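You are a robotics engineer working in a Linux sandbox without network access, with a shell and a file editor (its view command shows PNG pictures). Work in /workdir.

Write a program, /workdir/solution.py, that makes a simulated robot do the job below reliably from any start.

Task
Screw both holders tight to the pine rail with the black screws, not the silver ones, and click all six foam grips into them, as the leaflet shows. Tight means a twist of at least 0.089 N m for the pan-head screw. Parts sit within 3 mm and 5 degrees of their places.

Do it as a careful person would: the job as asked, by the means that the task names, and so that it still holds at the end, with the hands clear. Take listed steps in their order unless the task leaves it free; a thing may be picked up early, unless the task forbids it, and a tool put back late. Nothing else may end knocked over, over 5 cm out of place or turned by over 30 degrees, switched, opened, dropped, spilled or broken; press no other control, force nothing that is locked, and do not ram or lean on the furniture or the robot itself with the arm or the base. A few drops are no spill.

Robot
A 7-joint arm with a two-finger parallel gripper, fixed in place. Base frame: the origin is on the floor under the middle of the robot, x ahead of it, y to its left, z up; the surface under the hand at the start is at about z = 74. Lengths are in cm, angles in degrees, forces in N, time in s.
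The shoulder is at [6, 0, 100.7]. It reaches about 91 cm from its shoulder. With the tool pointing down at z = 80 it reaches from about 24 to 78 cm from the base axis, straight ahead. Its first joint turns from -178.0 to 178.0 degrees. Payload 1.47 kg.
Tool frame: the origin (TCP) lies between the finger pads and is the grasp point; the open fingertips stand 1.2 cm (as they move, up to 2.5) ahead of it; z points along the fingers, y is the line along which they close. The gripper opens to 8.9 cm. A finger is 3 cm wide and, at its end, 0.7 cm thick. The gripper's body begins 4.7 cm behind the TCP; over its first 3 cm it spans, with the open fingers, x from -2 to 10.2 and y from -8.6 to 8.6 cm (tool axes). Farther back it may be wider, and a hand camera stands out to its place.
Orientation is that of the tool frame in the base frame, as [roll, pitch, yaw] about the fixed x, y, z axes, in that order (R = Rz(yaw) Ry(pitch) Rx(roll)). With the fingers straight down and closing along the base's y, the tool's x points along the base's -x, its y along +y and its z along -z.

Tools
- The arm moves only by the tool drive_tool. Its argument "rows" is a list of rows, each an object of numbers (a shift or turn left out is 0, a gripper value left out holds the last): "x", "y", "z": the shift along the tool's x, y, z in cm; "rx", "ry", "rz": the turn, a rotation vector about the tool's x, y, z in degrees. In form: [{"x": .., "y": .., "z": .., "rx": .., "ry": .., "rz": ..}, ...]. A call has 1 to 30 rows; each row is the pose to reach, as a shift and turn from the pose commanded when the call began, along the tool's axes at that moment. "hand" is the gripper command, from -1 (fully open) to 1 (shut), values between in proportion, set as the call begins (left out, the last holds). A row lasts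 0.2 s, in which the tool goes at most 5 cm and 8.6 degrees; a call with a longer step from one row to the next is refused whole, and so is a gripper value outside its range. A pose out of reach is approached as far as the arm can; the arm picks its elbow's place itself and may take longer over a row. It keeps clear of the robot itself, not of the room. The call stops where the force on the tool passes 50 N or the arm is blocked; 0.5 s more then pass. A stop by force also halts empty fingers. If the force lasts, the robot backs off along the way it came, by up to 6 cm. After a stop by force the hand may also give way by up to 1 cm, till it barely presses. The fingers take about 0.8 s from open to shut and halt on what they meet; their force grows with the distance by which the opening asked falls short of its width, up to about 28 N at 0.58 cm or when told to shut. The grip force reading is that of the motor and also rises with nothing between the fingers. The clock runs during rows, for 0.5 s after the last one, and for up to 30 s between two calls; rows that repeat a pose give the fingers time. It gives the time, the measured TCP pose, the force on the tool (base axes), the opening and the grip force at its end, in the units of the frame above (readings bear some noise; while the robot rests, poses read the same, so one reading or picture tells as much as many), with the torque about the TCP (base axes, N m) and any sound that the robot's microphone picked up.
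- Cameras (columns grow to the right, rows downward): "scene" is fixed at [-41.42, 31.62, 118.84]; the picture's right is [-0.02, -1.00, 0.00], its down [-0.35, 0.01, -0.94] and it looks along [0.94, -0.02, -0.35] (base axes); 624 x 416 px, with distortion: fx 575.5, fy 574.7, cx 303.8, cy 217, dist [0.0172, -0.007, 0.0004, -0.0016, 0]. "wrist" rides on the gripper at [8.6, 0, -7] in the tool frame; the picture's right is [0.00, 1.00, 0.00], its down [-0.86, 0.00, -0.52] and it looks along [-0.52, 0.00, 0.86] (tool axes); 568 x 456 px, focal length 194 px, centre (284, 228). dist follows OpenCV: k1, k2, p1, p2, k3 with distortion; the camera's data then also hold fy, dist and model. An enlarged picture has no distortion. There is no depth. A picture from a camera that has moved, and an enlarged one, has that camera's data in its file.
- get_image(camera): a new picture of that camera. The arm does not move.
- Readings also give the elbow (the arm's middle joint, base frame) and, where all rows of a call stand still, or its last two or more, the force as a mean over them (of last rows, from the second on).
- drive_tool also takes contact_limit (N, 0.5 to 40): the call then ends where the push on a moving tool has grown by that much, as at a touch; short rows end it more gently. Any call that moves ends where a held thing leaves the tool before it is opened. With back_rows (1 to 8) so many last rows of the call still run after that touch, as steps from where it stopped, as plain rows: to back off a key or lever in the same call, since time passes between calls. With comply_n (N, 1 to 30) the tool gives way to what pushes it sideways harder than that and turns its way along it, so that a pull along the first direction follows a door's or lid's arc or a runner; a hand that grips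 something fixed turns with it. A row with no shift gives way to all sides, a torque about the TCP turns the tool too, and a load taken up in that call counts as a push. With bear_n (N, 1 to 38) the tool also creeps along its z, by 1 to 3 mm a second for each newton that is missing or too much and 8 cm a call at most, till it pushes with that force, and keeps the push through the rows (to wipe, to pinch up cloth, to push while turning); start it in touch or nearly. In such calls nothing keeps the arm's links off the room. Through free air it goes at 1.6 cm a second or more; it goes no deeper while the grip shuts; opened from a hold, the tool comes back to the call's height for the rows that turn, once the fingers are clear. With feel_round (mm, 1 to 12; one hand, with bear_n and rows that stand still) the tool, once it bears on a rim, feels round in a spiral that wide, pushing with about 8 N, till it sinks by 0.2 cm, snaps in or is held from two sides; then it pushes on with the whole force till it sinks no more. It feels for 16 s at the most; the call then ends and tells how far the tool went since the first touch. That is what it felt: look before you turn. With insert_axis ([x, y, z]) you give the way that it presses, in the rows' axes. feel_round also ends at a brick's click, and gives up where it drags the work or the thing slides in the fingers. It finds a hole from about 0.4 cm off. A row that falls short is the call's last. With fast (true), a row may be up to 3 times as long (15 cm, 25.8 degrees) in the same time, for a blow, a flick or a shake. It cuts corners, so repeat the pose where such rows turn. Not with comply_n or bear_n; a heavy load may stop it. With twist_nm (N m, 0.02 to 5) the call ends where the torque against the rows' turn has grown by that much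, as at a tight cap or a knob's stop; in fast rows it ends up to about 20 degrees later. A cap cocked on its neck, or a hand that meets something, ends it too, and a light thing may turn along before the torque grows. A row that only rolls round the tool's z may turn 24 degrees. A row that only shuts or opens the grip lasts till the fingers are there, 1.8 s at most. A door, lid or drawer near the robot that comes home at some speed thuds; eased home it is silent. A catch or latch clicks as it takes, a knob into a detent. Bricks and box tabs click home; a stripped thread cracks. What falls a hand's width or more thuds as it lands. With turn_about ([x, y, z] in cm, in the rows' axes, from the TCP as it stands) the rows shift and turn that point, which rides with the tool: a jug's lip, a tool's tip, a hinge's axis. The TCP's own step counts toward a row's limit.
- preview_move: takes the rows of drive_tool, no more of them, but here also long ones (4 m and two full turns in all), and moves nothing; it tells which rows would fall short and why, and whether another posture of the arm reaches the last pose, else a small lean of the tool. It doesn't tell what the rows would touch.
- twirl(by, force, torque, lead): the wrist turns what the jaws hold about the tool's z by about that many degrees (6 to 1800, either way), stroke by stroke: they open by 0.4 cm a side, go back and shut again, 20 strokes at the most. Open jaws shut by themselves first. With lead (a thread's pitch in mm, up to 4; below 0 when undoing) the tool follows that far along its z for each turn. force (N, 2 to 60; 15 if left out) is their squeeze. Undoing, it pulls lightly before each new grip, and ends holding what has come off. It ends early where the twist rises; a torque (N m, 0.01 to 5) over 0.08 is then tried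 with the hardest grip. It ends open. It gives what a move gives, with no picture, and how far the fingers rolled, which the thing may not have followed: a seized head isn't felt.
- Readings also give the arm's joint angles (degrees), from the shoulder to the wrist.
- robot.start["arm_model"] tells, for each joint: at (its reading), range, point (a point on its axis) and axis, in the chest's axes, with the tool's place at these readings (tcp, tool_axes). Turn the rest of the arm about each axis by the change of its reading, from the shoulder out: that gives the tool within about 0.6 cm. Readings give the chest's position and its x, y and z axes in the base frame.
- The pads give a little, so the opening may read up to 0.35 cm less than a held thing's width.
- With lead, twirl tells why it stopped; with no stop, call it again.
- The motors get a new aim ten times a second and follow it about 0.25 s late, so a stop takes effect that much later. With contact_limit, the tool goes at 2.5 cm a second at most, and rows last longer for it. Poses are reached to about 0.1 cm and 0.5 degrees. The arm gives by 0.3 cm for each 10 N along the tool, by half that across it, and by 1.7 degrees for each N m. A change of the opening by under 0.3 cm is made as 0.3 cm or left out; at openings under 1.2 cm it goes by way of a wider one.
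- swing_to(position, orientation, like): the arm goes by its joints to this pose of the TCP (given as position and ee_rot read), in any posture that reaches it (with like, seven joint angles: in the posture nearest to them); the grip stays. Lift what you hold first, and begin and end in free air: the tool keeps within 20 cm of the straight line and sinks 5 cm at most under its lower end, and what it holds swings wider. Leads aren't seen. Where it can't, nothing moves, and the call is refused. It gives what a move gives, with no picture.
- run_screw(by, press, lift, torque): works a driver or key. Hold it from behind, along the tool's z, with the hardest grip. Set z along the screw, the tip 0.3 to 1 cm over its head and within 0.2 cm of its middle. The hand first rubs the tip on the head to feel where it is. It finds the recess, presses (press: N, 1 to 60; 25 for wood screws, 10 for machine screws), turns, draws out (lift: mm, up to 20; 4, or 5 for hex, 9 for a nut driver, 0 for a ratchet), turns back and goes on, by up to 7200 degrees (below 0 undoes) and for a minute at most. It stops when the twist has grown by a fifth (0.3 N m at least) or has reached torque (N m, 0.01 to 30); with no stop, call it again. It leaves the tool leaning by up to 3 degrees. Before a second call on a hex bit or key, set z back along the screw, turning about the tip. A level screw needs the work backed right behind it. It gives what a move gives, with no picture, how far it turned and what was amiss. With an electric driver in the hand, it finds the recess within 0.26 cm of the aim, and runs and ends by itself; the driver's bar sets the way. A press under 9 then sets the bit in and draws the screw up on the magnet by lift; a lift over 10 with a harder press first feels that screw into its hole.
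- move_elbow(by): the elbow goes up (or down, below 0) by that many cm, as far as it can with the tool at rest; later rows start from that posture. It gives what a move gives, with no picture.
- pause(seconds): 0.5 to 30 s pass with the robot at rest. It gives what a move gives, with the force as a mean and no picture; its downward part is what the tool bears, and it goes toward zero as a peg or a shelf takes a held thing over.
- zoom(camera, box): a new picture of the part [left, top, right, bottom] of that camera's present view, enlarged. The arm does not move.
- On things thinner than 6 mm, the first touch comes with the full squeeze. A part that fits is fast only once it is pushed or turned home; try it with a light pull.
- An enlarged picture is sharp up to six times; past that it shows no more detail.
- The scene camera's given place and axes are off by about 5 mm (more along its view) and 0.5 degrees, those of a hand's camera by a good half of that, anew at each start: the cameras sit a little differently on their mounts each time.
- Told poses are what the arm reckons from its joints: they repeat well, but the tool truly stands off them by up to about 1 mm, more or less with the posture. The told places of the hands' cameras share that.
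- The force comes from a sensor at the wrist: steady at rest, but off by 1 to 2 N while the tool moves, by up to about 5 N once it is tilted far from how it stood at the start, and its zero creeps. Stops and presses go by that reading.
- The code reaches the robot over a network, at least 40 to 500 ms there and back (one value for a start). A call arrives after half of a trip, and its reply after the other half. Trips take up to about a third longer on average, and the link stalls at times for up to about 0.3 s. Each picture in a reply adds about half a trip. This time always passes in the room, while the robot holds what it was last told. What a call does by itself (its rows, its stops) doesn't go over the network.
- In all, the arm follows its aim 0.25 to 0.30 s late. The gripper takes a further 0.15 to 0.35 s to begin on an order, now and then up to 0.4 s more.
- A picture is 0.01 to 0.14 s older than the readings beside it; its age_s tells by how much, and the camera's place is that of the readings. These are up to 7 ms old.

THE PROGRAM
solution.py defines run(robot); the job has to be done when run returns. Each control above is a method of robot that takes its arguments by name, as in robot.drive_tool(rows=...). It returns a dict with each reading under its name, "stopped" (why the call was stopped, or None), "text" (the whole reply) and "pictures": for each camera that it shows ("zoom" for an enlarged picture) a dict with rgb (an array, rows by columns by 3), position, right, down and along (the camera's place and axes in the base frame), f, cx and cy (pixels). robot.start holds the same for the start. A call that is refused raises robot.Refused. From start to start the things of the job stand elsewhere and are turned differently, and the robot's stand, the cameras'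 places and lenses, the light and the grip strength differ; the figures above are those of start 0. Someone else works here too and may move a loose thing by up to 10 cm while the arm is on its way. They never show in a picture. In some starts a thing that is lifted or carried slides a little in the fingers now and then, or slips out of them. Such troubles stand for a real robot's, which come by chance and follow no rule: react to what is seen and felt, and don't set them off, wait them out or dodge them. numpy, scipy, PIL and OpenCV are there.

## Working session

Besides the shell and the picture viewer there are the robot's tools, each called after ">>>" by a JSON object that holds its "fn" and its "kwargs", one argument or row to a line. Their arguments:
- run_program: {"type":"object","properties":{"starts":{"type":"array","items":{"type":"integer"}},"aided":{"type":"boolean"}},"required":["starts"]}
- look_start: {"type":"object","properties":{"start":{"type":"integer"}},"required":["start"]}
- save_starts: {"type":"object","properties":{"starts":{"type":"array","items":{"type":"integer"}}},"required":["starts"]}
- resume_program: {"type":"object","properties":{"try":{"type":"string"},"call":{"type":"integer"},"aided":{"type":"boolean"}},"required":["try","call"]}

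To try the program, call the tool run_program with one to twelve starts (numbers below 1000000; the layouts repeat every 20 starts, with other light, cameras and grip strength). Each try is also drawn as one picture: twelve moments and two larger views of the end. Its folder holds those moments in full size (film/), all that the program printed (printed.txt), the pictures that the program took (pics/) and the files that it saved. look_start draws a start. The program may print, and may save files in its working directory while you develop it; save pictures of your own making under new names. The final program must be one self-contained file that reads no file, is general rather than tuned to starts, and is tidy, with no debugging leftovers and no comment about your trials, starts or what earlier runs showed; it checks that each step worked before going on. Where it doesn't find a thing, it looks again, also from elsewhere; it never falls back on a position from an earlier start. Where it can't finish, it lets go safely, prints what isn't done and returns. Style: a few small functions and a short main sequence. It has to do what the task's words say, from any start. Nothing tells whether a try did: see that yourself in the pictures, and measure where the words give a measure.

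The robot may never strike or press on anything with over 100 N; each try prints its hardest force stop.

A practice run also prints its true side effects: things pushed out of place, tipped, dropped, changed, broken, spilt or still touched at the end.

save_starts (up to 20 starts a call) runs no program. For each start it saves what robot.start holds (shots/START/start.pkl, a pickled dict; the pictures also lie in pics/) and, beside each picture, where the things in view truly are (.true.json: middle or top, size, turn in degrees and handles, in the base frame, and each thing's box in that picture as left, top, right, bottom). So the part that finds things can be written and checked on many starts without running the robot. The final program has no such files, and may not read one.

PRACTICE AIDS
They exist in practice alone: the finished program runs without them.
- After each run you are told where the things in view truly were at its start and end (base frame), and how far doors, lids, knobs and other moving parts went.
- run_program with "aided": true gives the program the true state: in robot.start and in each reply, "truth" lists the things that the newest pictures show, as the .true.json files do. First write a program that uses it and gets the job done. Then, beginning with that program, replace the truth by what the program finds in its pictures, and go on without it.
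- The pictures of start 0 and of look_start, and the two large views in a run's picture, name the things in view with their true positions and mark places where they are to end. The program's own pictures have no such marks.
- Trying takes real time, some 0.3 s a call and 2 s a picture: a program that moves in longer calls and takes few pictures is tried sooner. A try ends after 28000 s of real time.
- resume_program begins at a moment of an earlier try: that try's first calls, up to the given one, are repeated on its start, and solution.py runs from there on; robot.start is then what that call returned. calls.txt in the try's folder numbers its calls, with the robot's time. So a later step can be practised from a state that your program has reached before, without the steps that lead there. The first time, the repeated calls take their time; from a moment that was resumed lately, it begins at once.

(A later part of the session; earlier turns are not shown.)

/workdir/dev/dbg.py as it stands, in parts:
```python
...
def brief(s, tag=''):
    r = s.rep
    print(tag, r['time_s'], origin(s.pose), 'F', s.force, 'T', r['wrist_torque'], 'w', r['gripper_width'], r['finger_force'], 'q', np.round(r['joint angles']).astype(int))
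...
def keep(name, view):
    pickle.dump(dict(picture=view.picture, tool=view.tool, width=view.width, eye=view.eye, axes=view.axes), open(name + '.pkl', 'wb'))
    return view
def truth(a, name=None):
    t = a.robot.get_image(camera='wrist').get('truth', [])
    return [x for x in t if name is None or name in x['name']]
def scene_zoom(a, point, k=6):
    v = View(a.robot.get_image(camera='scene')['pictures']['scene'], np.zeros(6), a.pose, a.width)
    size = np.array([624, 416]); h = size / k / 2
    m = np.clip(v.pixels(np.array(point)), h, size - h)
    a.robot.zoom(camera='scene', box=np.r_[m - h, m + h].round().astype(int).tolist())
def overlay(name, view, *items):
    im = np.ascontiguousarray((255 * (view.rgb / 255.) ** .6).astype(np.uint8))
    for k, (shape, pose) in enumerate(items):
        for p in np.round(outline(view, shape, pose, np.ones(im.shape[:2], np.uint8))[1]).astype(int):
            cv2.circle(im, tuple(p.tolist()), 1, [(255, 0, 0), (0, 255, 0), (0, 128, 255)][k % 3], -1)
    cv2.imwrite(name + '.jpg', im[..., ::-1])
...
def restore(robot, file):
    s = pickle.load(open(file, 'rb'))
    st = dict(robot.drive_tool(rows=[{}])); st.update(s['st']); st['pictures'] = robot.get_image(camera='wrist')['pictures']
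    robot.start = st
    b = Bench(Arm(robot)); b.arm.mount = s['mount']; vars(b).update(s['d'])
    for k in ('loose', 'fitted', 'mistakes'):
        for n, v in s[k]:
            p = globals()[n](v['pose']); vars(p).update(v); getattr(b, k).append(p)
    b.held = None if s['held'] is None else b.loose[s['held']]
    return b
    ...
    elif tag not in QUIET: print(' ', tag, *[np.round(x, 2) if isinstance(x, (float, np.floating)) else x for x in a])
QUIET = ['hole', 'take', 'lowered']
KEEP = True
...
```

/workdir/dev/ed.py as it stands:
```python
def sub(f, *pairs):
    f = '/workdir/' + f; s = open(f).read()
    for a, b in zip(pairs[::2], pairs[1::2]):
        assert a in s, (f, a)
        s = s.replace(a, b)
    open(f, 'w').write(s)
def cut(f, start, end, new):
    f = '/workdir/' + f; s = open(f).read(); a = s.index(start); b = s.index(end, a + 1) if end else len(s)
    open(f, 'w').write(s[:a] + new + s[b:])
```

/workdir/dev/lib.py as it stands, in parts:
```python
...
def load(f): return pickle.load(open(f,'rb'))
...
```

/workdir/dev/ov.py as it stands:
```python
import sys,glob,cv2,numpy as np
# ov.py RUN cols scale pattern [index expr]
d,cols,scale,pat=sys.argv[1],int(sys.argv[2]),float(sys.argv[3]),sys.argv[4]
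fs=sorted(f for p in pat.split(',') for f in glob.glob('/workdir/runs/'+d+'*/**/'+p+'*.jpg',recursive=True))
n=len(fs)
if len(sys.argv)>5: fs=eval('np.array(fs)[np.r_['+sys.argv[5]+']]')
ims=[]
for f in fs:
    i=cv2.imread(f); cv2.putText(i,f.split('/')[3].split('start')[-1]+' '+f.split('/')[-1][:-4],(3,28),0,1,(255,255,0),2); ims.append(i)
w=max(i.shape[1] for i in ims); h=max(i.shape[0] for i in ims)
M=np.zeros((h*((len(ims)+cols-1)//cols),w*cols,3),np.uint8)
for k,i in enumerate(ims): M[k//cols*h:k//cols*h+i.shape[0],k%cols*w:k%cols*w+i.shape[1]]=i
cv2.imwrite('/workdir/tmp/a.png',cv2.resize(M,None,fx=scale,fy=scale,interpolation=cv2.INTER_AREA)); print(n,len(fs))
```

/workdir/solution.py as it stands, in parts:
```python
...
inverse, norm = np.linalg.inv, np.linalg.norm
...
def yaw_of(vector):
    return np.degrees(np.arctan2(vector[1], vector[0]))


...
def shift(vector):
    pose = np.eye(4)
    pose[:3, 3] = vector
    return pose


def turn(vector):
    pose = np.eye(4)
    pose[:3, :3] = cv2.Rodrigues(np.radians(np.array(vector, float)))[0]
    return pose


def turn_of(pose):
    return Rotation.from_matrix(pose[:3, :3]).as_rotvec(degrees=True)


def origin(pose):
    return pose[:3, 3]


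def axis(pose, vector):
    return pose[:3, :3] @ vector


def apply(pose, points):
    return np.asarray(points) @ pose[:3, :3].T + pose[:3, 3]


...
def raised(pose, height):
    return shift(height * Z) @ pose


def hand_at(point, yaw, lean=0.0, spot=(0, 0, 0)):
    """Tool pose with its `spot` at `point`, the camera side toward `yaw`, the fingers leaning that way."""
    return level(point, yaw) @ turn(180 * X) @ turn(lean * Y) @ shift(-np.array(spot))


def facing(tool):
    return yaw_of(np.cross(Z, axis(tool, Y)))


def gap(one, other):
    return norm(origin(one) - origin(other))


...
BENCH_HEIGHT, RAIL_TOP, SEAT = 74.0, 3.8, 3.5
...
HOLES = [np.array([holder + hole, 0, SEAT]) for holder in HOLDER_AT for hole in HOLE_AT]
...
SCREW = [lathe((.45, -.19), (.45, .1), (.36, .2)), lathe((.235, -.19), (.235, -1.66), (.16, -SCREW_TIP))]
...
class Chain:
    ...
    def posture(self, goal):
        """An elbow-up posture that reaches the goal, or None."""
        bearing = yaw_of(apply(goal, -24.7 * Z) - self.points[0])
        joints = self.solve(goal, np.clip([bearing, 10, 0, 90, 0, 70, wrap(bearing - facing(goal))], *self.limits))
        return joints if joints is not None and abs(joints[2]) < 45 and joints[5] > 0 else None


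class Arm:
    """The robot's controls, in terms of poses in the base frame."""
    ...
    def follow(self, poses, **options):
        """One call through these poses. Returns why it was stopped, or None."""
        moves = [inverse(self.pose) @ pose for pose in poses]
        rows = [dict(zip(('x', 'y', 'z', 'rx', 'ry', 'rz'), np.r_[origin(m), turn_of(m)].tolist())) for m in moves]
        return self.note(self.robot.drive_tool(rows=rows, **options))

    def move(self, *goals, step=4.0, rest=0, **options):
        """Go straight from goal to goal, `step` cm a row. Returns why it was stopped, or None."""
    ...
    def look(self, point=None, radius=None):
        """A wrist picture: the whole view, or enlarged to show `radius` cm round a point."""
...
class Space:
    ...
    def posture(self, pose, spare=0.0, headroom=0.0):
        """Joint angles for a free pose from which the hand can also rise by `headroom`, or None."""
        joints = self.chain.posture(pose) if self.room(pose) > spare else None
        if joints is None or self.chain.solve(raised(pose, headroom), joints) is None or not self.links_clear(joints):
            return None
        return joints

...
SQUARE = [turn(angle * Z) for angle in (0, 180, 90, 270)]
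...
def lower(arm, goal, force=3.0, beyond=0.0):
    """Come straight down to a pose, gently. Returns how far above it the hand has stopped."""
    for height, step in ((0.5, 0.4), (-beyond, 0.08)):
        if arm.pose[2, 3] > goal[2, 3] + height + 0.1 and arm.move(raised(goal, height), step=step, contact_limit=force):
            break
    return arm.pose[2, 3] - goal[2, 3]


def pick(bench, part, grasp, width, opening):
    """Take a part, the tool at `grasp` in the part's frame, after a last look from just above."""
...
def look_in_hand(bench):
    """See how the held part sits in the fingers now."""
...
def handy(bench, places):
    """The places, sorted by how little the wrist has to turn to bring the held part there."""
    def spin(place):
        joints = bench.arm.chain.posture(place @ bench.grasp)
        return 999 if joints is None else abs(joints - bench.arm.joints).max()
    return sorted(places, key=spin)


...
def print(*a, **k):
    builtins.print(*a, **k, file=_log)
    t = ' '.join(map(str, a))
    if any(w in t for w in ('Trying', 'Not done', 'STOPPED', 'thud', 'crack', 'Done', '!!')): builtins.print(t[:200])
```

```bash
cd /workdir && sed -i "s/^QUIET = \['hole', 'take', 'lowered'\]/QUIET = ['hole']/" dev/dbg.py && python - <<'E'
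import sys; sys.path.insert(0,'dev')
from ed import *
sub('dev/dbg.py', "    s = pickle.load(open(file, 'rb'))\n", "    s = pickle.load(open(file, 'rb')); s = s[3] if isinstance(s, tuple) else s\n")
E
cat > tmp/t.py <<'E'
def run(robot):
    b = restore(robot, '/workdir/runs/031_start5/pose0191.pkl'); arm = b.arm
    part = min((p for p in b.loose if isinstance(p, Screw)), key=lambda p: gap(p.pose, pickle.load(open('/workdir/runs/031_start5/pose0191.pkl','rb'))[2]))
    part.pose = pickle.load(open('/workdir/runs/031_start5/pose0191.pkl','rb'))[2]
    _f = Arm.follow
    def f(s, poses, **o):
        r = _f(s, poses, **o)
        if o.get('contact_limit'): print(len(poses), r, origin(s.pose), s.force, s.torque, s.joints.round()); print(s.rep['text'][:600])
        return r
    Arm.follow = f
    try: pick(b, part, *part.fitting)
    except Trouble as t: print(t)
    arm.brief()
    overlay('a', arm.look(origin(part.pose), 4), (SCREW, part.pose))
    scene_zoom(arm, origin(part.pose), 3)
E
cat src/*.py dev/dbg.py tmp/t.py > solution.py
```

```text
(no output)
```

>>> {"fn": "resume_program", "kwargs": {
  "try": "031_start5",
  "call": 191,
  "aided": true
}}

```text
start 5: the program ran to its end; ended at 276 s after 12 calls; force stops 0; side effects: none; picture: runs/032_start5/film.png
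truly, at the start (base frame, cm): three-slot holder middle [41.6, 19.2, 77.0], turned -61.0 degrees; three-slot holder middle [53.1, -6.0, 77.0], turned -49.0 degrees; foam grip middle [22.1, 34.9, 75.3], turned 131.0 degrees; foam grip middle [54.6, 41.8, 75.3], turned -14.0 degrees; foam grip middle [29.0, 28.2, 75.3], turned 82.0 degrees; foam grip middle [28.6, 56.9, 75.3], turned 78.0 degrees; foam grip middle [30.5, 18.0, 75.3], turned -76.0 degrees; foam grip middle [27.4, 72.6, 75.3], turned -164.0 degrees; pan-head screw middle [58.6, 3.4, 74.3], turned -112.0 degrees; pan-head screw middle [68.0, -21.2, 74.3], turned 134.0 degrees; pan-head screw middle [35.6, 13.7, 74.3], turned -151.0 degrees; rack top rail middle [52.5, 28.1, 75.9], turned -45.0 degrees; boxed screw middle [16.2, 41.4, 74.7], turned -147.0 degrees; boxed screw middle [14.3, 39.4, 74.7], turned 85.0 degrees; screw carton middle [13.6, 41.5, 74.8], turned -41.0 degrees; boxed screw middle [13.1, 43.7, 74.7], turned -88.0 degrees
truly, at the end (base frame, cm): three-slot holder middle [44.4, 36.1, 80.5], turned -45.0 degrees; three-slot holder middle [60.6, 19.9, 80.5], turned -45.0 degrees; foam grip middle [22.1, 34.9, 75.3], turned 131.0 degrees; foam grip middle [54.6, 41.8, 75.3], turned -14.0 degrees; foam grip middle [29.0, 28.2, 75.3], turned 82.0 degrees; foam grip middle [28.6, 56.9, 75.3], turned 78.0 degrees; foam grip middle [30.5, 18.0, 75.3], turned -76.0 degrees; foam grip middle [27.4, 72.6, 75.3], turned -164.0 degrees; pan-head screw middle [58.6, 3.4, 74.3], turned -112.0 degrees; pan-head screw middle [68.0, -21.2, 74.3], turned 134.0 degrees; pan-head screw middle [37.8, 42.7, 78.5], turned 148.0 degrees; pan-head screw middle [54.4, 5.4, 74.3], turned -76.0 degrees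; screw block middle [65.6, -6.2, 75.1], turned -45.0 degrees; rack top rail middle [52.5, 28.0, 75.9], turned -45.0 degrees; tool block middle [81.7, 9.2, 77.5], turned -47.0 degrees; electric cross screwdriver shaft middle [81.7, 9.1, 79.5], turned to 0.0 degrees (shut 0.0, open 360.0)
truly, parts that move: way bar (green end pushed in: it drives in; red: o slides from -5 (shut) to 5 (open) mm: 5 at the start, 5 to 5 on the way, 5 at the end; electric cross screwdriver shaft turns from 0 (shut) to 360 (open) degrees: 0 at the start, 0 to 0 on the way, 0 at the end
  fit 4 screw 1 0.96 [-0.   -0.01 -0.  ] [ 0. -0. -0.] err [ 0.03 -0.07  0.03] tilt 81
3 None [52.41  6.17 76.98] [-1.  -0.7 -0.4] [ 0.07 -0.14  0.11] [   8.   20.   12.  147. -134.   55.  155.]
time_s: 273.5
position: [52.41, 6.17, 76.98]
ee_rot: [161.1, -60.4, 1.9]
force: [-1.0, -0.7, -0.4]
wrist_torque: [0.07, -0.14, 0.11]
gripper_width: 2.4
finger_force: 0.1
joint angles: [8.1, 20.2, 12.2, 146.8, -133.8, 55.0, 155.3]
elbow: [20.6, 3.2, 126.4]
joints allow a turn about the tool's z of: [20.0, -340.0]
chest position: [-0.01, 0.01, 100.7]
chest axes: [[1.0, 0.0, 0.0], [0.0, 1.0, 0.0], [0.0, 0.0, 1.0]]
9 stopped in row 6: the force on the tool changed by as much as was asked; the commanded pose now lies on the row's line, as far along as the tool got [52.39  6.15 76.75] [-1.  -0.9  0.1] [ 0.1  -0.12  0.14] [   8.   21.   12.  147. -134.   55.  156.]
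time_s: 275.3
position: [52.39, 6.15, 76.75]
ee_rot: [161.2, -60.4, 1.9]
force: [-1.0, -0.9, 0.1]
wrist_torque: [0.1, -0.12, 0.14]
gripper_width: 2.4
finger_force: 0.1
joint angles: [8.1, 20.6, 12.2, 146.7, -134.0, 55.3, 155.5]
elbow: [20.8, 3.21, 126.3]
joints allow a turn about the tool's z of: [20.0, -360.0]
chest position: [-0.01, 0.01, 100.7]
chest axes: [[1.0, 0.0, 0.0], [0.0, 1.0, 0.0], [0.0, 0.0, 1.0]]
stopped in row 6: the force on the tool changed by as much as was asked; the commanded pose now lies on the row's line, as far along as the tool got
  lowered 0.32
the fingers met something beside a screw
 275.3 [52.39  6.15 76.75] F [-1.  -0.9  0.1] T [0.1, -0.12, 0.14] w 2.4 0.1 q [   8   21   12  147 -134   55  156]
```

```bash
cd /workdir && ls runs/032_start5 runs/032_start5/pics; python - <<'E'
import cv2,glob,numpy as np
fs=sorted(glob.glob('/workdir/runs/032_start5/pics/*.png'))
a=cv2.imread('/workdir/runs/032_start5/a.jpg'); b=cv2.imread(fs[-1])
b=cv2.resize(b,(int(b.shape[1]*a.shape[0]/b.shape[0]),a.shape[0]))
cv2.imwrite('/workdir/tmp/a.png',np.hstack([a,b]))
E
```

```text
runs/032_start5:
a.jpg
calls.txt
film
film.png
fit0004_0.jpg
fit0004_0.pkl
pics
pose0004.pkl
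printed.txt
solution.py

runs/032_start5/pics:
224_zoom.json
224_zoom.png
226_wrist.json
226_wrist.png
231_zoom.json
231_zoom.png
235_zoom.json
235_zoom.png
236_scene.json
236_scene.png
237_zoom.json
237_zoom.png
```

View /workdir/tmp/a.png

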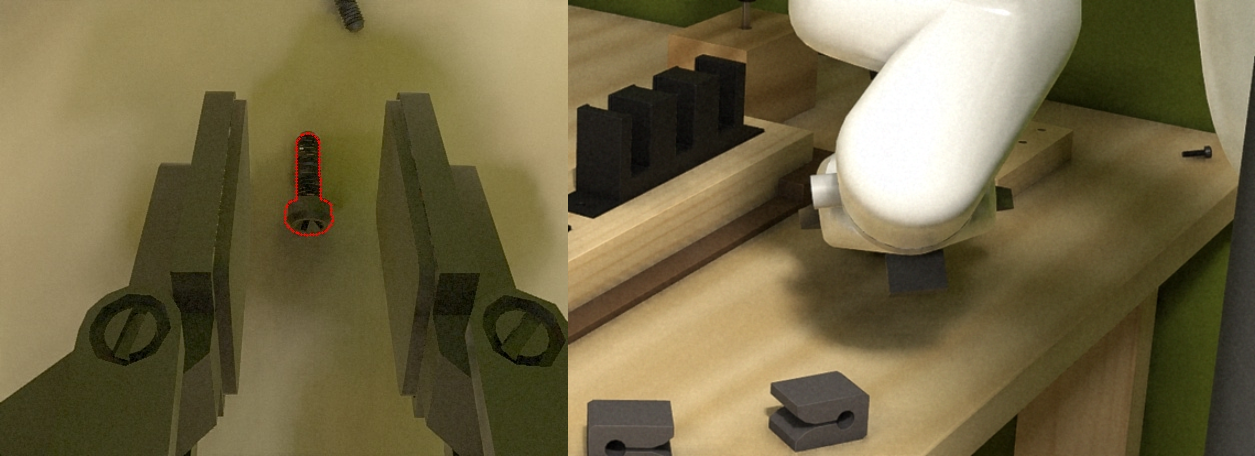

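```bash
cd /workdir && head -42 runs/031_start8/log.txt | cut -c1-150; echo; cat runs/031_start7/log.txt | cut -c1-200; tail -12 runs/031_start6/log.txt | cut -c1-170
```

```text
  calibrated 18 [-0.01 -0.19 -0.71 -0.14  0.14  0.21  0.13  0.08 -0.03  0.04] 0.03
survey 86 leafle -7,18; screwd 35,0; holder 14,-13 -20,-16; foam g -36,11 -47,-10 -46,8 -37,-1 -43,-1 -1,10; screw 27,-2 38,-11 32,-9 14,-8;
  fit 94 screw 2 0.87 [-0.08  0.06  0.  ] [-6. -1.  0.] err [0.03 0.02 0.09] tilt 81
  fit 99 screw 1 0.0 [-0.  0.  0.] [-0. -0.  0.] 
Trying again: a screw has been moved.
survey 146 leafle -7,18; screwd 35,0; holder 14,-13 -20,-16; foam g -36,11 -47,-10 -46,8 -37,-1 -43,-1 -1,10; screw 27,-2 38,-11 32,-9 14,-8;
  fit 151 screw 2 0.84 [-0.06  0.08 -0.02] [ -6.  -2. -27.] err [0.02 0.03 0.06] tilt 81
  fit 155 screw 1 0.93 [ 0.01 -0.01  0.  ] [ 0.  0. -0.] err [0.02 0.02 0.06] tilt 81
  fit 177 holder 2 0.75 [ 0.08  0.34 -0.  ] [ 0. -0.  1.] err [ 0.03  0.03 -0.03] tilt 0
  fit 181 holder 1 0.91 [-0.01 -0.02  0.  ] [-0. -0. -0.] err [ 0.02  0.01 -0.03] tilt 0
  fit 190 holder H 0.92 [ 0.03 -0.   -0.  ] [ 0.  0. -0.] err [ 0.01  0.02 -0.07] tilt 0
  home [0. 0. 0.] 0.21
  home [0.1 0.  0. ] -0.0
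  fit 207 holder 2 0.76 [-0.12 -0.01 -0.01] [ 0. -0.  0.] err [ 0.02  0.02 -0.04] tilt 0
  fit 211 holder 1 0.95 [-0.02 -0.01  0.  ] [0. 0. 0.] err [-0.01  0.01 -0.04] tilt 0
  fit 220 holder H 0.91 [-0.1  0.  -0. ] [-0.  0.  0.] err [-0.05  0.07 -0.01] tilt 0
  home [0. 0. 0.] 0.29
  home [0.1 0.  0. ] 0.28
  home [-0.1  0.   0. ] 0.21
  home [0.05 0.09 0.  ] 0.3
  home [-0.05 -0.09  0.  ] 0.19
  home [-0.05  0.09  0.  ] 0.29
  home [ 0.05 -0.09  0.  ] 0.27
  home [0.2 0.  0. ] 0.3
  home [-0.2  0.   0. ] 0.24
  home [0.1  0.17 0.  ] 0.34
  home [-0.1  -0.17  0.  ] 0.31
  home [-0.1   0.17  0.  ] 0.28
  home [ 0.1  -0.17  0.  ] 0.29
Trying again: the holder does not sink into its place.
survey 325 leafle -7,18; screwd 35,0; holder 12,-14; foam g -36,11 -47,-10 -46,8 -43,-1 -37,-1 -1,10; screw 27,-2 38,-11 32,-9 1,-18;
  fit 331 holder 2 0.84 [ 0.03  0.08 -0.  ] [ 0. -0. -0.] err [-0.03  0.09 -0.03] tilt 0
  fit 335 holder 1 0.94 [-0.   -0.03  0.  ] [0. 0. 0.] err [-0.03  0.06 -0.03] tilt 0
  fit 344 holder H 0.74 [ 0.15 -0.    0.  ] [ 0. -0. -0.] err [0.   0.02 0.24] tilt 4
  home [0. 0. 0.] 0.16
  home [0.1 0.  0. ] 0.4
  home [-0.1  0.   0. ] 0.44
  home [0.05 0.09 0.  ] 0.46
  home [-0.05 -0.09  0.  ] 0.44
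  home [-0.05  0.09  0.  ] 0.69
  home [ 0.05 -0.09  0.  ] 0.61
  home [0.2 0.  0. ] 0.65

  calibrated 18 [ 0.13 -0.01 -0.29  0.37 -0.09  0.23 -0.14  0.09  0.03 -0.02] 0.04
survey 88 leafle 1,17; screwd 36,8; holder -11,-19 10,-18; foam g -43,12 -11,8 -29,10 -37,-5 -38,4 -45,-4; screw 40,-7 24,-23 17,-10 8,-10;
  fit 94 holder 2 0.79 [ 0.14 -0.11  0.01] [0. 0. 0.] err [0.02 0.09 0.03] tilt 0
  fit 98 holder 1 0.89 [ 0.04 -0.03  0.  ] [-0.  0.  0.] err [0.02 0.04 0.03] tilt 0
  fit 107 holder H 0.97 [-0.08 -0.01  0.  ] [0. 0. 0.] err [-0.06  0.    0.05] tilt 0
  home [0. 0. 0.] 0.07
Trying again: the hand finds no free way.
Trying again: the hand finds no free way.
Trying again: the hand finds no free way.
Trying again: the hand finds no free way.
Trying again: the hand finds no free way.
    783 heard: click
  press 5 [-0.07  0.14 -1.25] 10.13 [0.09 0.27 0.47]
  eased 3 -0.18 [-0.02  0.08  0.08]
  head0787 [ 0.16 -0.04] 0.52
  fit 791 screwd H 0.52 [-0.02 -0.   -0.08] [-0.  0. -0.] err [-0.09  0.13 -0.14] tilt 1
  tip0792 [-0.04 -0.04] 0.69
  head0794 [ 0.1 -0.1] 0.35
  touch -0.1 [ 0.03 -0.04 -0.1 ] 0.37
    803 heard: click
  press 5 [-0.    0.29 -1.36] 11.26 [ 0.23 -0.07  0.42]
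  eased 1.5 3.76 [ 0.45 -0.26  0.15]
  head0806 [-0.08 -0.04] 0.13
```

```bash
cd /workdir && python dev/ov.py 031_start8 3 0.8 fit0099_0,fit0190,fit0220
```

```text
3 3
```

View /workdir/tmp/a.png

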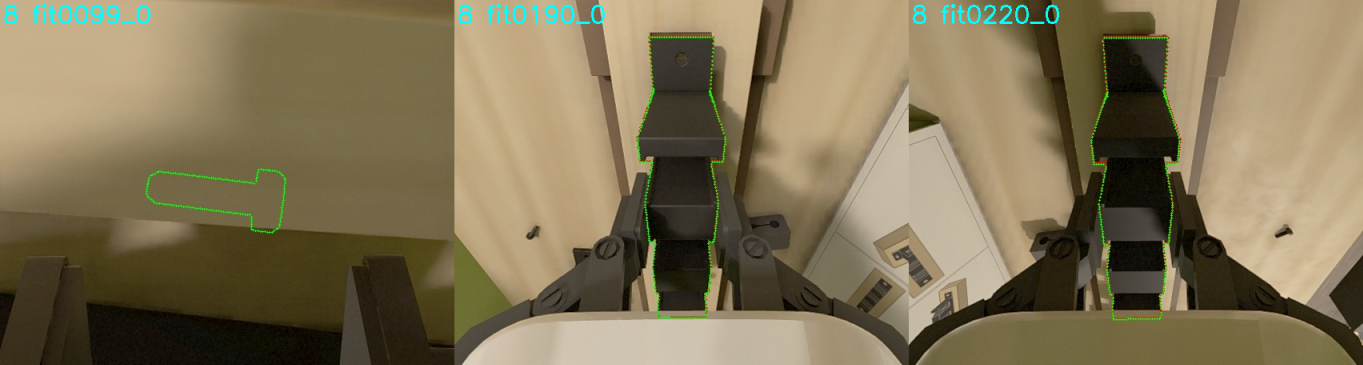

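```bash
cd /workdir && cat >> dev/dbg.py <<'E'
def tr(b, *names):
    T = truth(b.arm)
    for t in T:
        if any(t['name'].startswith(n) for n in names) and 'centre' in t: print('   T', t['name'][:8], apply(inverse(b.rail), t['centre']), t.get('yaw'), t.get('tilt'))
E
cat > tmp/t.py <<'E'
def run(robot):
    f = '/workdir/runs/031_start8/pose0220.pkl'
    b = restore(robot, f); arm = b.arm
    look_in_hand(b)
    print(yaw_of(axis(b.rail, X)))
    print([t for t in truth(arm) if 'rail' in t['name']])
    place = handy(b, [b.rail @ shift((11.5, 0, SEAT)) @ h for h in SQUARE[:2]])[0]
    aim = place @ b.grasp
    tr(b, 'rack', 'three')
    arm.move(raised(aim, .7), step=.5, rest=1)
    print(lower(arm, aim, 2.5, .2), turn_of(arm.pose @ inverse(aim)), origin(inverse(place) @ arm.pose @ inverse(b.grasp)))
    tr(b, 'rack', 'three')
    overlay('a', keep('a', arm.look(apply(b.rail, HOLES[3]), 2.5)))
    overlay('b', keep('b', arm.look(apply(b.rail, HOLES[2]), 2.5)))
    arm.follow([arm.pose] * 3, bear_n=8, feel_round=3)
    print(arm.rep['text'][-500:])
    print(turn_of(arm.pose @ inverse(aim)), origin(inverse(place) @ arm.pose @ inverse(b.grasp))); arm.brief()
    tr(b, 'rack', 'three')
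    overlay('c', keep('c', arm.look(apply(b.rail, HOLES[3]), 2.5)))
    overlay('d', keep('d', arm.look(apply(b.rail, HOLES[2]), 2.5)))
E
cat src/*.py dev/dbg.py tmp/t.py > solution.py
```

```text
(no output)
```

>>> {"fn": "resume_program", "kwargs": {
  "try": "031_start8",
  "call": 220,
  "aided": true
}}

```text
start 8: the program ran to its end; ended at 325 s after 15 calls; force stops 0; side effects: hr holder2 is still touched; picture: runs/033_start8/film.png
truly, at the start (base frame, cm): three-slot holder middle [41.2, 12.7, 77.0], turned 91.0 degrees; three-slot holder middle [43.6, -21.0, 77.0], turned -96.0 degrees; foam grip middle [56.5, 29.7, 75.3], turned 43.0 degrees; foam grip middle [47.0, 39.9, 75.3], turned -109.0 degrees; foam grip middle [55.4, 36.4, 75.3], turned -12.0 degrees; foam grip middle [64.8, 38.7, 75.3], turned -175.0 degrees; foam grip middle [68.2, 29.0, 75.3], turned -33.0 degrees; foam grip middle [66.7, -6.1, 75.3], turned 9.0 degrees; boxed screw middle [38.0, 27.8, 74.7], turned 40.0 degrees; boxed screw middle [37.8, 31.6, 74.7], turned -147.0 degrees; screw carton middle [39.0, 29.7, 74.8], turned -86.0 degrees; boxed screw middle [40.7, 27.8, 74.7], turned 168.0 degrees; boxed screw middle [40.2, 31.7, 74.7], turned -133.0 degrees
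truly, at the end (base frame, cm): three-slot holder middle [57.1, 4.3, 80.5], turned 90.0 degrees; three-slot holder middle [57.1, -18.7, 80.5], turned -90.0 degrees; foam grip middle [56.5, 29.7, 75.3], turned 43.0 degrees; foam grip middle [47.0, 39.9, 75.3], turned -109.0 degrees; foam grip middle [55.4, 36.4, 75.3], turned -12.0 degrees; foam grip middle [64.8, 38.7, 75.3], turned -175.0 degrees; foam grip middle [68.2, 29.0, 75.3], turned -33.0 degrees; foam grip middle [66.7, -6.1, 75.3], turned 9.0 degrees; pan-head screw middle [54.9, -34.7, 74.3], turned -111.0 degrees; pan-head screw middle [39.1, -7.1, 74.3], turned 133.0 degrees; rack top rail middle [57.1, -7.2, 75.9], turned -90.0 degrees; tool block middle [57.7, -42.8, 77.5], turned -66.0 degrees; electric cross screwdriver middle [57.6, -42.8, 89.9], turned -66.0 degrees; screw block middle [42.0, -40.8, 75.1], turned -90.0 degrees; leaflet middle [84.0, -1.4, 87.3], turned -92.0 degrees
truly, parts that move: way bar (green end pushed in: it drives in; red: o slides from -5 (shut) to 5 (open) mm: 5 at the start, 5 to 5 on the way, 5 at the end; electric cross screwdriver shaft turns from 0 (shut) to 360 (open) degrees: 0 at the start, 0 to 0 on the way, 0 at the end
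  fit 1 holder H 0.93 [-0.09  0.   -0.  ] [-0.  0.  0.] err [-0.05  0.07  0.  ] tilt 0
-89.95835143379146
[{'name': 'rack top rail', 'centre': [57.0, -7.3, 75.9], 'size': [48.0, 8.9, 3.8], 'yaw': -90.0, 'tilt': 0, 'foot_top_z': [74.0, 77.8]}]
   T three-sl [-11.43  -0.     6.53] 90.0 0
   T three-sl [11.57 -0.12  7.73] -90.0 0
   T rack top [ 0.07 -0.01  1.93] -90.0 0
0.016733916101955515 [-0.09 -0.01 -0.1 ] [-0.02  0.05  0.01]
   T three-sl [-11.43  -0.     6.53] 90.0 0
   T three-sl [11.57 -0.02  6.53] -90.0 0
   T rack top [ 0.07 -0.01  1.93] -90.0 0
sition: [57.13, -21.26, 83.38]
ee_rot: [179.9, -0.2, -90.9]
force: [-4.9, -1.9, 8.3]
mean force: [-2.04, -1.57, 7.65]
wrist_torque: [0.09, 0.14, 1.13]
gripper_width: 3.49
finger_force: 27.7
joint angles: [-14.7, 25.1, -8.6, 106.8, 4.6, 48.4, 65.4]
elbow: [22.39, -5.1, 125.0]
joints allow a turn about the tool's z of: [140.0, -280.0]
the tool went since the first touch: [0.06, 0.15, -0.17]
chest position: [-0.06, 0.02, 100.72]
chest axes: [[1.0, 0.0, 0.0003], [0.0, 1.0, 0.0], [-0.0003, 0.0, 1.0]]
[-0.09  0.09 -0.8 ] [-0.14  0.15 -0.19]
 324.6 [ 57.13 -21.26  83.38] F [-2.04 -1.57  7.65] T [0.09, 0.14, 1.13] w 3.49 27.7 q [-15  25  -9 107   5  48  65]
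   T three-sl [-11.53   0.1    6.53] 90.0 0
   T three-sl [11.47  0.08  6.53] -90.0 0
   T rack top [-0.03  0.09  1.93] -90.0 0
```

```bash
cd /workdir && sed -n 790,806p runs/031_start6/calls.txt | tr '\n' ';'; cat > tmp/t.py <<'E'
def run(robot):
    f = '/workdir/runs/031_start6/pose0791.pkl'
    b = restore(robot, f); arm = b.arm
    def show(tag):
        tip = arm.pose @ inverse(b.grasp)
        lever = (origin(tip) - origin(arm.pose)) / 100
        print(tag, apply(inverse(b.rail), origin(tip)), turn_of(inverse(tip0) @ tip), 'F', arm.force, 'T', arm.torque, arm.heard)
    tip0 = arm.pose @ inverse(b.grasp)
    arm.follow([arm.pose] * 3); show('start')
    for k in range(12):
        arm.move(raised(arm.pose, .15), rest=2); show(k)
    tr(b, 'rack')
    for k in range(5):
        arm.move(arm.pose @ inverse(b.grasp) @ turn(1.5 * Z) @ b.grasp, rest=2); show(k)
    tr(b, 'rack')
E
cat src/*.py dev/dbg.py tmp/t.py > solution.py
```

```text
790 1117.4 s drive_tool;791 1117.5 s zoom;792 1117.7 s zoom;793 1120.0 s drive_tool;794 1120.1 s zoom;795 1121.3 s drive_tool;796 1122.3 s drive_tool;797 1124.8 s drive_tool;798 1127.8 s drive_tool;799 1130.8 s drive_tool;800 1133.8 s drive_tool;801 1136.8 s drive_tool;802 1139.8 s drive_tool;803 1142.8 s drive_tool;804 1144.2 s drive_tool;805 1146.8 s drive_tool;806 1146.8 s zoom;
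```

>>> {"fn": "resume_program", "kwargs": {
  "try": "031_start6",
  "call": 803,
  "aided": true
}}

```text
start 6: the program ran to its end; ended at 1167 s after 22 calls; force stops 0; side effects: hr tools power is still touched; picture: runs/034_start6/film.png
truly, at the start (base frame, cm): three-slot holder middle [27.6, 30.6, 77.0], turned -43.0 degrees; three-slot holder middle [48.3, 11.6, 77.0], turned -43.0 degrees; foam grip middle [24.7, 71.6, 75.3], turned -5.0 degrees; foam grip middle [29.8, 53.8, 75.3], turned -174.0 degrees; foam grip middle [19.0, 50.4, 75.3], turned -108.0 degrees; foam grip middle [58.3, 63.3, 75.3], turned -128.0 degrees; foam grip middle [5.4, 46.3, 75.3], turned -19.0 degrees; foam grip middle [39.9, 27.2, 75.3], turned -47.0 degrees; pan-head screw middle [59.4, 1.4, 74.3], turned -158.0 degrees; pan-head screw middle [35.7, 10.6, 74.3], turned -31.0 degrees; pan-head screw middle [42.3, 5.8, 74.3], turned 113.0 degrees; boxed screw middle [13.1, 43.7, 74.7], turned -88.0 degrees; boxed screw middle [11.4, 42.0, 74.7], turned -102.0 degrees; boxed screw middle [16.2, 41.4, 74.7], turned -147.0 degrees; screw carton middle [13.6, 41.5, 74.8], turned -41.0 degrees; boxed screw middle [14.3, 39.4, 74.7], turned 85.0 degrees
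truly, at the end (base frame, cm): three-slot holder middle [44.5, 36.2, 80.5], turned -45.0 degrees; three-slot holder middle [60.7, 19.8, 80.5], turned -45.0 degrees; foam grip middle [24.7, 71.6, 75.3], turned -5.0 degrees; foam grip middle [29.8, 53.8, 75.3], turned -174.0 degrees; foam grip middle [19.0, 50.4, 75.3], turned -108.0 degrees; foam grip middle [58.3, 63.3, 75.3], turned -128.0 degrees; foam grip middle [5.4, 46.3, 75.3], turned -19.0 degrees; foam grip middle [39.9, 27.2, 75.3], turned -47.0 degrees; pan-head screw middle [54.1, 26.5, 78.5], turned 169.0 degrees; pan-head screw middle [51.0, 29.6, 77.4], turned -141.0 degrees; electric cross screwdriver middle [51.1, 29.5, 94.7], turned -18.0 degrees; way bar (green end pushed in: it drives in; red: o middle [50.8, 29.0, 89.6], slid to 0.5 (shut -0.5, open 0.5); electric cross screwdriver shaft middle [50.9, 29.4, 84.3], turned to -4532.9 degrees (shut 0.0, open 360.0); rack top rail middle [52.6, 28.0, 75.9], turned -45.0 degrees; leaflet middle [75.5, 41.6, 87.3], turned -48.0 degrees; tool block middle [77.5, 2.2, 77.5], turned -49.0 degrees
truly, parts that move: way bar (green end pushed in: it drives in; red: o slides from -5 (shut) to 5 (open) mm: 5 at the start, 5 to 5 on the way, 5 at the end; electric cross screwdriver shaft turns from 0 (shut) to 360 (open) degrees: 0 at the start, -4533 to 0 on the way, -4532.9 at the end
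start [-2.16  0.37  4.03] [-0.  -0.  -0.1] F [0.03 0.47 7.4 ] T [ 0.28 -0.1   0.37] 
0 [-2.17  0.34  4.03] [-0.    0.07 -0.03] F [0.43 1.08 4.64] T [0.23 0.   0.36] 
1 [-2.17  0.35  4.03] [ 0.1  -0.07 -0.07] F [1.51 1.11 2.92] T [ 0.28 -0.12  0.36] 
2 [-2.17  0.33  4.03] [ 0.1   0.07 -0.13] F [1.48 1.62 0.31] T [ 0.29 -0.11  0.4 ] 
3 [-2.13  0.19  4.04] [-0.2   0.2  -0.18] F [ 1.01  1.74 -1.78] T [ 0.44 -0.27  0.39] 
4 [-2.11  0.14  4.05] [-0.3   0.13 -0.26] F [ 1.07  1.08 -6.31] T [ 0.14 -0.04  0.38] 
5 [-2.1   0.19  4.08] [-0.5   0.06 -0.33] F [  1.26   0.31 -11.44] T [ 0.03 -0.05  0.3 ] 
6 [-2.06  0.15  4.49] [-0.5   0.06 -0.73] F [ 0.53  0.21 -5.31] T [-0.04  0.03  0.08] 
7 [-1.99  0.11  4.71] [-0.5   0.06 -0.73] F [ 0.45  0.11 -2.88] T [0.   0.03 0.09] 
8 [-1.99  0.11  4.83] [-0.5   0.06 -0.73] F [ 0.38  0.03 -3.01] T [-0.01  0.01  0.07] 
9 [-2.    0.14  4.95] [-0.5   0.06 -0.73] F [ 0.29 -0.01 -3.18] T [ 0.02 -0.01  0.07] 
10 [-2.04  0.14  5.11] [-0.5   0.06 -0.73] F [ 0.41 -0.06 -3.03] T [0.   0.01 0.07] 
11 [-2.04  0.19  5.21] [-0.5   0.06 -0.73] F [ 0.39 -0.09 -3.16] T [0.   0.02 0.08] 
   T rack top [ 0.11 -0.11  1.96] -45.0 0
0 [-2.13  0.08  5.25] [-0.7   0.35  0.46] F [ 0.46 -0.16 -2.9 ] T [-0.02  0.03  0.09] 
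1 [-2.1   0.    5.25] [-0.8   0.36  2.26] F [ 0.33  0.11 -2.96] T [-0.05  0.01  0.06] 
2 [-2.05  0.01  5.28] [-0.8   0.37  3.56] F [ 0.32  0.01 -3.17] T [0.01 0.01 0.07] 
3 [-2.12 -0.03  5.27] [-0.9   0.38  5.06] F [ 0.22  0.01 -3.06] T [-0.01  0.    0.06] 
4 [-2.13 -0.05  5.31] [-0.9   0.39  6.36] F [ 0.37  0.04 -2.99] T [-0.05  0.03  0.09] 
   T rack top [ 0.11 -0.11  1.96] -45.0 0
```

```bash
cd /workdir && tail -8 runs/031_start7/calls.txt | tr '\n' ';'; cat > tmp/t.py <<'E'
def run(robot):
    f = '/workdir/runs/031_start7/pose0107.pkl'
    b = restore(robot, f); arm = b.arm
    arm.brief()
    print(arm.chain.posture(arm.pose), arm.chain.limits)
    pickle.dump((arm.pose, arm.joints, arm.width), open('arm.pkl', 'wb'))
E
cat src/*.py dev/dbg.py tmp/t.py > solution.py; wc -l runs/031_start7/calls.txt
```

```text
108 122.0 s drive_tool;109 122.8 s drive_tool;110 125.2 s drive_tool;111 127.2 s drive_tool;112 128.8 s drive_tool;113 132.6 s drive_tool;114 133.6 s drive_tool;115 133.7 s zoom;115 runs/031_start7/calls.txt
```

>>> {"fn": "resume_program", "kwargs": {
  "try": "031_start7",
  "call": 115
}}

```text
start 7: the program ran to its end; ended at 135 s after 2 calls; force stops 0; side effects: none; picture: runs/035_start7/film.png
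truly, at the start (base frame, cm): three-slot holder middle [38.1, 15.5, 77.0], turned -93.0 degrees; three-slot holder middle [53.8, 1.0, 77.0], turned 155.0 degrees; foam grip middle [34.9, 50.8, 75.3], turned -52.0 degrees; foam grip middle [30.3, 43.5, 75.3], turned 151.0 degrees; foam grip middle [24.8, 49.6, 75.3], turned 39.0 degrees; foam grip middle [45.9, 48.9, 75.3], turned -19.0 degrees; foam grip middle [37.6, 60.3, 75.3], turned 19.0 degrees; foam grip middle [57.7, 34.7, 75.3], turned -44.0 degrees; pan-head screw middle [58.5, 8.7, 74.4], turned 66.0 degrees; pan-head screw middle [60.2, -12.0, 74.3], turned 175.0 degrees; pan-head screw middle [81.9, -12.4, 74.3], turned -119.0 degrees; boxed screw middle [21.4, 32.4, 74.7], turned 85.0 degrees; boxed screw middle [23.3, 34.3, 74.7], turned -147.0 degrees; screw carton middle [20.7, 34.4, 74.8], turned -41.0 degrees; boxed screw middle [18.5, 34.9, 74.7], turned -102.0 degrees; boxed screw middle [20.2, 36.6, 74.7], turned -88.0 degrees
truly, at the end (base frame, cm): three-slot holder middle [51.5, 29.1, 80.5], turned -45.0 degrees; three-slot holder middle [53.8, 1.0, 77.0], turned 155.0 degrees; foam grip middle [34.9, 50.8, 75.3], turned -52.0 degrees; foam grip middle [30.3, 43.5, 75.3], turned 151.0 degrees; foam grip middle [24.8, 49.6, 75.3], turned 39.0 degrees; foam grip middle [45.9, 48.9, 75.3], turned -19.0 degrees; foam grip middle [37.6, 60.3, 75.3], turned 19.0 degrees; foam grip middle [57.7, 34.7, 75.3], turned -44.0 degrees; pan-head screw middle [58.5, 8.7, 74.4], turned 66.0 degrees; pan-head screw middle [60.2, -12.0, 74.3], turned 175.0 degrees; pan-head screw middle [81.9, -12.4, 74.3], turned -119.0 degrees; pan-head screw middle [64.2, 2.7, 74.3], turned 32.0 degrees; screw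 block middle [72.7, -13.3, 75.1], turned -45.0 degrees; electric cross screwdriver middle [90.9, 1.4, 89.9], turned -72.0 degrees; rack top rail middle [59.6, 21.0, 75.9], turned -45.0 degrees; way bar (green end pushed in: it drives in; red: o middle [90.4, 1.2, 84.8], slid to 0.5 (shut -0.5, open 0.5)
truly, parts that move: way bar (green end pushed in: it drives in; red: o slides from -5 (shut) to 5 (open) mm: 5 at the start, 5 to 5 on the way, 5 at the end; electric cross screwdriver shaft turns from 0 (shut) to 360 (open) degrees: 0 at the start, 0 to 0 on the way, 0 at the end
 134.5 [ 56.24 -11.19  94.44] F [0.11 0.45 0.6 ] T [-0.08, -0.01, 0.01] w 4.4 0.0 q [ -10   18   -4   96    3   77 -170]
[ -13.62   18.12    0.28   95.88    1.87   76.64 -168.79] [[-169. -110. -169.    3. -169.  -89. -169.]
 [ 169.  112.  169.  175.  169.  172.  169.]]
```

```bash
cd /workdir && grep -n "" runs/031_start0/log.txt | tail -48 | head -36 | cut -c1-150; python dev/ov.py 031_start0 3 0.75 foam
```

```text
117:  notch [ 0.68 -0.03  0.01  0.01]
118:  fit 746 foam g 1 0.85 [0.01 0.01 0.04] [-0. -0.  0.] err [-0.07 -0.05  0.01] tilt 90
119:  fit 767 foam g 2 0.87 [-0.03  0.02  0.01] [-0. -0. -0.] err [-0.01  0.01  0.04] tilt 90
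120:  notch [ 0.56 -0.04  0.    0.06]
121:  fit 771 foam g 1 0.92 [0.   0.04 0.02] [-0. -0.  0.] err [-0.03 -0.03  0.04] tilt 90
122:  home [0. 0. 0.] 0.14
123:  top -0.01
124:    793 heard: snap
125:  pushed 3 -0.18 6.2
126:  foam err [-0.07  0.1   0.12] tilt 0
127:  notch 0.57
128:  fit 803 foam g 2 0.93 [-0.05  0.01 -0.12] [-1. -0. -0.] err [-0.05 -0.02  0.07] tilt 90
129:  notch [ 0.59 -0.02 -0.1  -0.03]
130:  fit 807 foam g 1 0.86 [ 0.01 -0.    0.01] [ 0.  0. -0.] err [-0.04 -0.02  0.06] tilt 90
131:  fit 828 foam g 2 0.88 [-0.    0.01  0.09] [-0. -1. -0.] err [-0.    0.02  0.07] tilt 90
132:  notch [ 0.61  0.05 -0.05  0.11]
133:  fit 832 foam g 1 0.94 [ 0.01 -0.   -0.01] [ 0.  0. -0.] err [0.   0.02 0.05] tilt 90
134:  home [0. 0. 0.] -0.23
135:  top 0.03
136:    855 heard: snap
137:  pushed 3 -0.21 6.47
138:  foam err [0.01 0.17 0.12] tilt 0
139:  notch 0.4
140:  fit 862 foam g 2 0.89 [-0.04  0.01 -0.13] [-1.  0.  0.] err [-0.08  0.02  0.06] tilt 90
141:  notch [ 0.79  0.14 -0.03  0.1 ]
142:  fit 866 foam g 1 0.92 [0.01 0.02 0.01] [ 0. -0.  0.] err [-0.09  0.04  0.05] tilt 90
143:  fit 884 foam g 2 0.55 [-0.03  0.    0.04] [-0. -0. -0.] err [-0.01 -0.02  0.07] tilt 90
144:  notch [ 0.68 -0.04 -0.08  0.1 ]
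145:  travel off 889 0.09 [ 93.  67. -72. 139. -24.   3. 113.] [ 30.  23.  -7. 132. -96.  53. 153.]
146:  fit 890 foam g 1 0.95 [ 0.01 -0.03  0.06] [-0. -0. -0.] err [-0.07  0.02  0.06] tilt 90
147:  home [0. 0. 0.] -0.22
148:  top 0.08
149:  pushed 10 -0.04 26.25
150:  foam err [-0.02  0.17  0.02] tilt 0
151:  notch 0.36
152:  fit 930 foam g 2 0.79 [-0.03  0.03 -0.08] [-0. -0.  1.] err [-0.01  0.01  0.04] tilt 90
6 6
```

View /workdir/tmp/a.png

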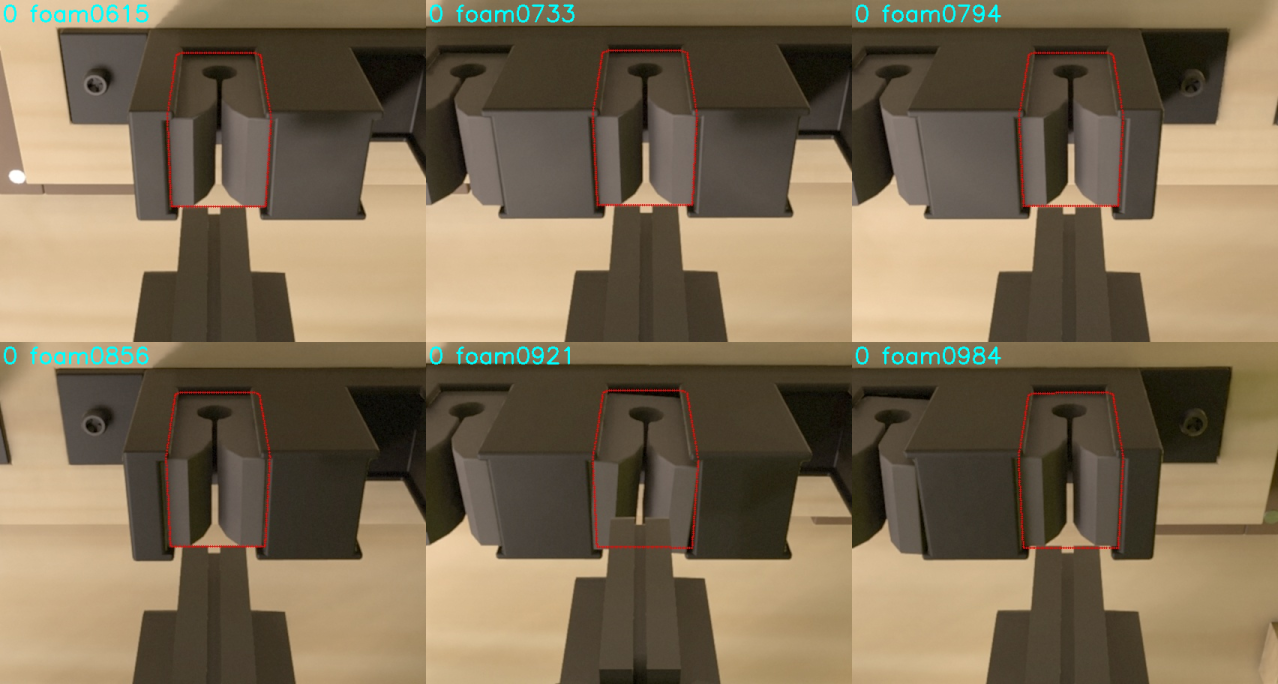

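```bash
cd /workdir && sed -n 900,921p runs/031_start0/calls.txt | tr '\n' ';'; cat > tmp/t.py <<'E'
def run(robot):
    f = '/workdir/runs/031_start0/pose0890.pkl'
    b = restore(robot, f); arm = b.arm
    def show(tag): print(tag, apply(inverse(b.rail), origin(arm.pose)), round(facing(arm.pose) - yaw_of(axis(b.rail, X)), 1), 'F', arm.force, 'T', arm.torque, arm.heard)
    arm.follow([arm.pose] * 3); show('start')
    for a in (3, -6, 9, -12, 6):
        arm.move(arm.pose @ turn(a * Z), rest=2); show(a)
        if arm.heard: break
    tr(b, 'foam', 'rack')
E
cat src/*.py dev/dbg.py tmp/t.py > solution.py
```

```text
900 1397.7 s drive_tool;901 1400.1 s drive_tool;902 1402.1 s drive_tool;903 1403.8 s drive_tool;904 1406.0 s drive_tool;905 1410.5 s drive_tool;906 1411.5 s drive_tool;907 1412.8 s swing_to;908 1413.9 s pause;909 1416.3 s drive_tool;910 1418.1 s drive_tool;911 1419.7 s drive_tool;912 1421.3 s drive_tool;913 1423.0 s drive_tool;914 1424.6 s drive_tool;915 1426.2 s drive_tool;916 1427.8 s drive_tool;917 1429.4 s drive_tool;918 1431.0 s drive_tool;919 1432.7 s drive_tool;920 1434.3 s drive_tool;921 1436.1 s drive_tool;
```

>>> {"fn": "resume_program", "kwargs": {
  "try": "031_start0",
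  "call": 913,
  "aided": true
}}

```text
start 0: the program ran to its end; ended at 1432 s after 9 calls; force stops 0; side effects: hr grip2 is still touched; picture: runs/036_start0/film.png
truly, at the start (base frame, cm): three-slot holder middle [35.6, 22.0, 77.0], turned -33.0 degrees; three-slot holder middle [53.5, 1.1, 77.0], turned -88.0 degrees; foam grip middle [34.1, 44.5, 75.3], turned 52.0 degrees; foam grip middle [30.5, 54.1, 75.3], turned -176.0 degrees; foam grip middle [20.9, 54.9, 75.3], turned 51.0 degrees; foam grip middle [57.0, 49.4, 75.3], turned -62.0 degrees; foam grip middle [48.2, 50.4, 75.3], turned 104.0 degrees; foam grip middle [37.4, 50.3, 75.3], turned 106.0 degrees; pan-head screw middle [72.2, -6.0, 74.3], turned 178.0 degrees; boxed screw middle [23.3, 34.3, 74.7], turned -147.0 degrees; rack top rail middle [59.6, 21.0, 75.9], turned -45.0 degrees; boxed screw middle [21.4, 32.4, 74.7], turned 85.0 degrees; screw carton middle [20.7, 34.4, 74.8], turned -41.0 degrees; boxed screw middle [20.2, 36.6, 74.7], turned -88.0 degrees; boxed screw middle [18.5, 34.9, 74.7], turned -102.0 degrees
truly, at the end (base frame, cm): three-slot holder middle [51.4, 29.0, 80.5], turned -45.0 degrees; three-slot holder middle [67.6, 12.8, 80.5], turned -45.0 degrees; foam grip middle [55.1, 25.4, 81.2], turned -44.0 degrees; foam grip middle [67.6, 12.8, 81.4], turned 131.0 degrees; foam grip middle [20.9, 54.9, 75.3], turned 51.0 degrees; foam grip middle [51.4, 29.0, 81.2], turned -44.0 degrees; foam grip middle [47.7, 32.7, 81.2], turned 135.0 degrees; foam grip middle [63.9, 16.5, 81.2], turned -45.0 degrees; pan-head screw middle [74.3, 6.2, 77.4], turned -96.0 degrees; pan-head screw middle [61.1, 19.4, 77.4], turned -38.0 degrees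; pan-head screw middle [58.0, 22.5, 77.4], turned -95.0 degrees; pan-head screw middle [44.8, 35.7, 77.4], turned 149.0 degrees; rack top rail middle [59.5, 21.0, 75.9], turned -45.0 degrees; leaflet middle [81.9, 37.1, 87.3], turned -36.0 degrees; way bar (green end pushed in: it drives in; red: o middle [88.8, -6.5, 84.8], slid to 0.5 (shut -0.5, open 0.5); screw block middle [72.7, -13.3, 75.1], turned -45.0 degrees
truly, parts that move: way bar (green end pushed in: it drives in; red: o slides from -5 (shut) to 5 (open) mm: 5 at the start, 5 to 5 on the way, 5 at the end; electric cross screwdriver shaft turns from 0 (shut) to 360 (open) degrees: 0 at the start, -8986.9 to 0 on the way, -8986.9 at the end
start [11.48  0.07 11.95] 89.7 F [-3.46  0.69  8.87] T [-0.04  0.08  0.01] 
3 [11.59  0.13 11.91] 86.7 F [-1.74 -0.02  9.25] T [-0.05  0.04  0.06] 
-6 [11.46  0.14 11.91] 92.7 F [-1.73  1.36  9.28] T [-0.12  0.11  0.02] 
9 [11.68  0.11 11.9 ] 84.0 F [ 1.26 -0.11  8.33] T [-0.09  0.07  0.05] 
-12 [11.5   0.15 11.92] 95.6 F [-1.99  0.63  9.47] T [-0.04  0.04 -0.05] 
6 [11.64  0.11 11.91] 89.7 F [0.74 0.27 8.39] T [-0.08  0.05 -0.02] 
   T foam gri [-6.23 -0.1   7.18] -44.0 0
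   T foam gri [11.52 -0.17  7.38] 131.0 0
   T foam gri [-51.27  -3.43   1.28] 51.0 90
   T foam gri [-11.39  -0.17   7.18] -44.0 0
   T foam gri [-16.62  -0.17   7.18] 135.0 0
   T foam gri [ 6.29 -0.17  7.18] -45.0 0
   T rack top [-0.01 -0.1   1.88] -45.0 0
```

```bash
cd /workdir && cat > tmp/t.py <<'E'
def run(robot):
    f = '/workdir/runs/031_start0/pose0890.pkl'
    b = restore(robot, f); arm = b.arm
    def show(tag): print(tag, apply(inverse(b.rail), origin(arm.pose)), round(facing(arm.pose) - yaw_of(axis(b.rail, X)), 1), 'F', arm.force, 'T', arm.torque, arm.heard, [(t['centre'][2], t['yaw'], t['tilt']) for t in truth(arm, 'foam') if norm(t['centre'] - P) < 3])
    P = apply(b.rail, (11.5, -.1, 9.3))
    top = arm.pose
    arm.move(raised(arm.pose, 5), step=1)
    for k, yaw in enumerate((90, 0)):
        arm.move(hand_at(P, yaw_of(axis(b.rail, X)) + yaw, 0, (8.6, 0, 4)), rest=1)
        overlay('ab'[k], arm.look(P, 2))
    arm.move(raised(top, 3), raised(top, 1)); arm.move(raised(top, -.3), step=.2, rest=2); show('down')
    for a in (15, -30, 15):
        arm.move(arm.pose @ turn(a * Z), rest=2); show(a)
    for d in (.4 * X, -.8 * X, .4 * X, .3 * Y, -.6 * Y, .3 * Y):
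        arm.move(arm.pose @ shift(d), step=.15, rest=2); show(d)
E
cat src/*.py dev/dbg.py tmp/t.py > solution.py
```

```text
(no output)
```

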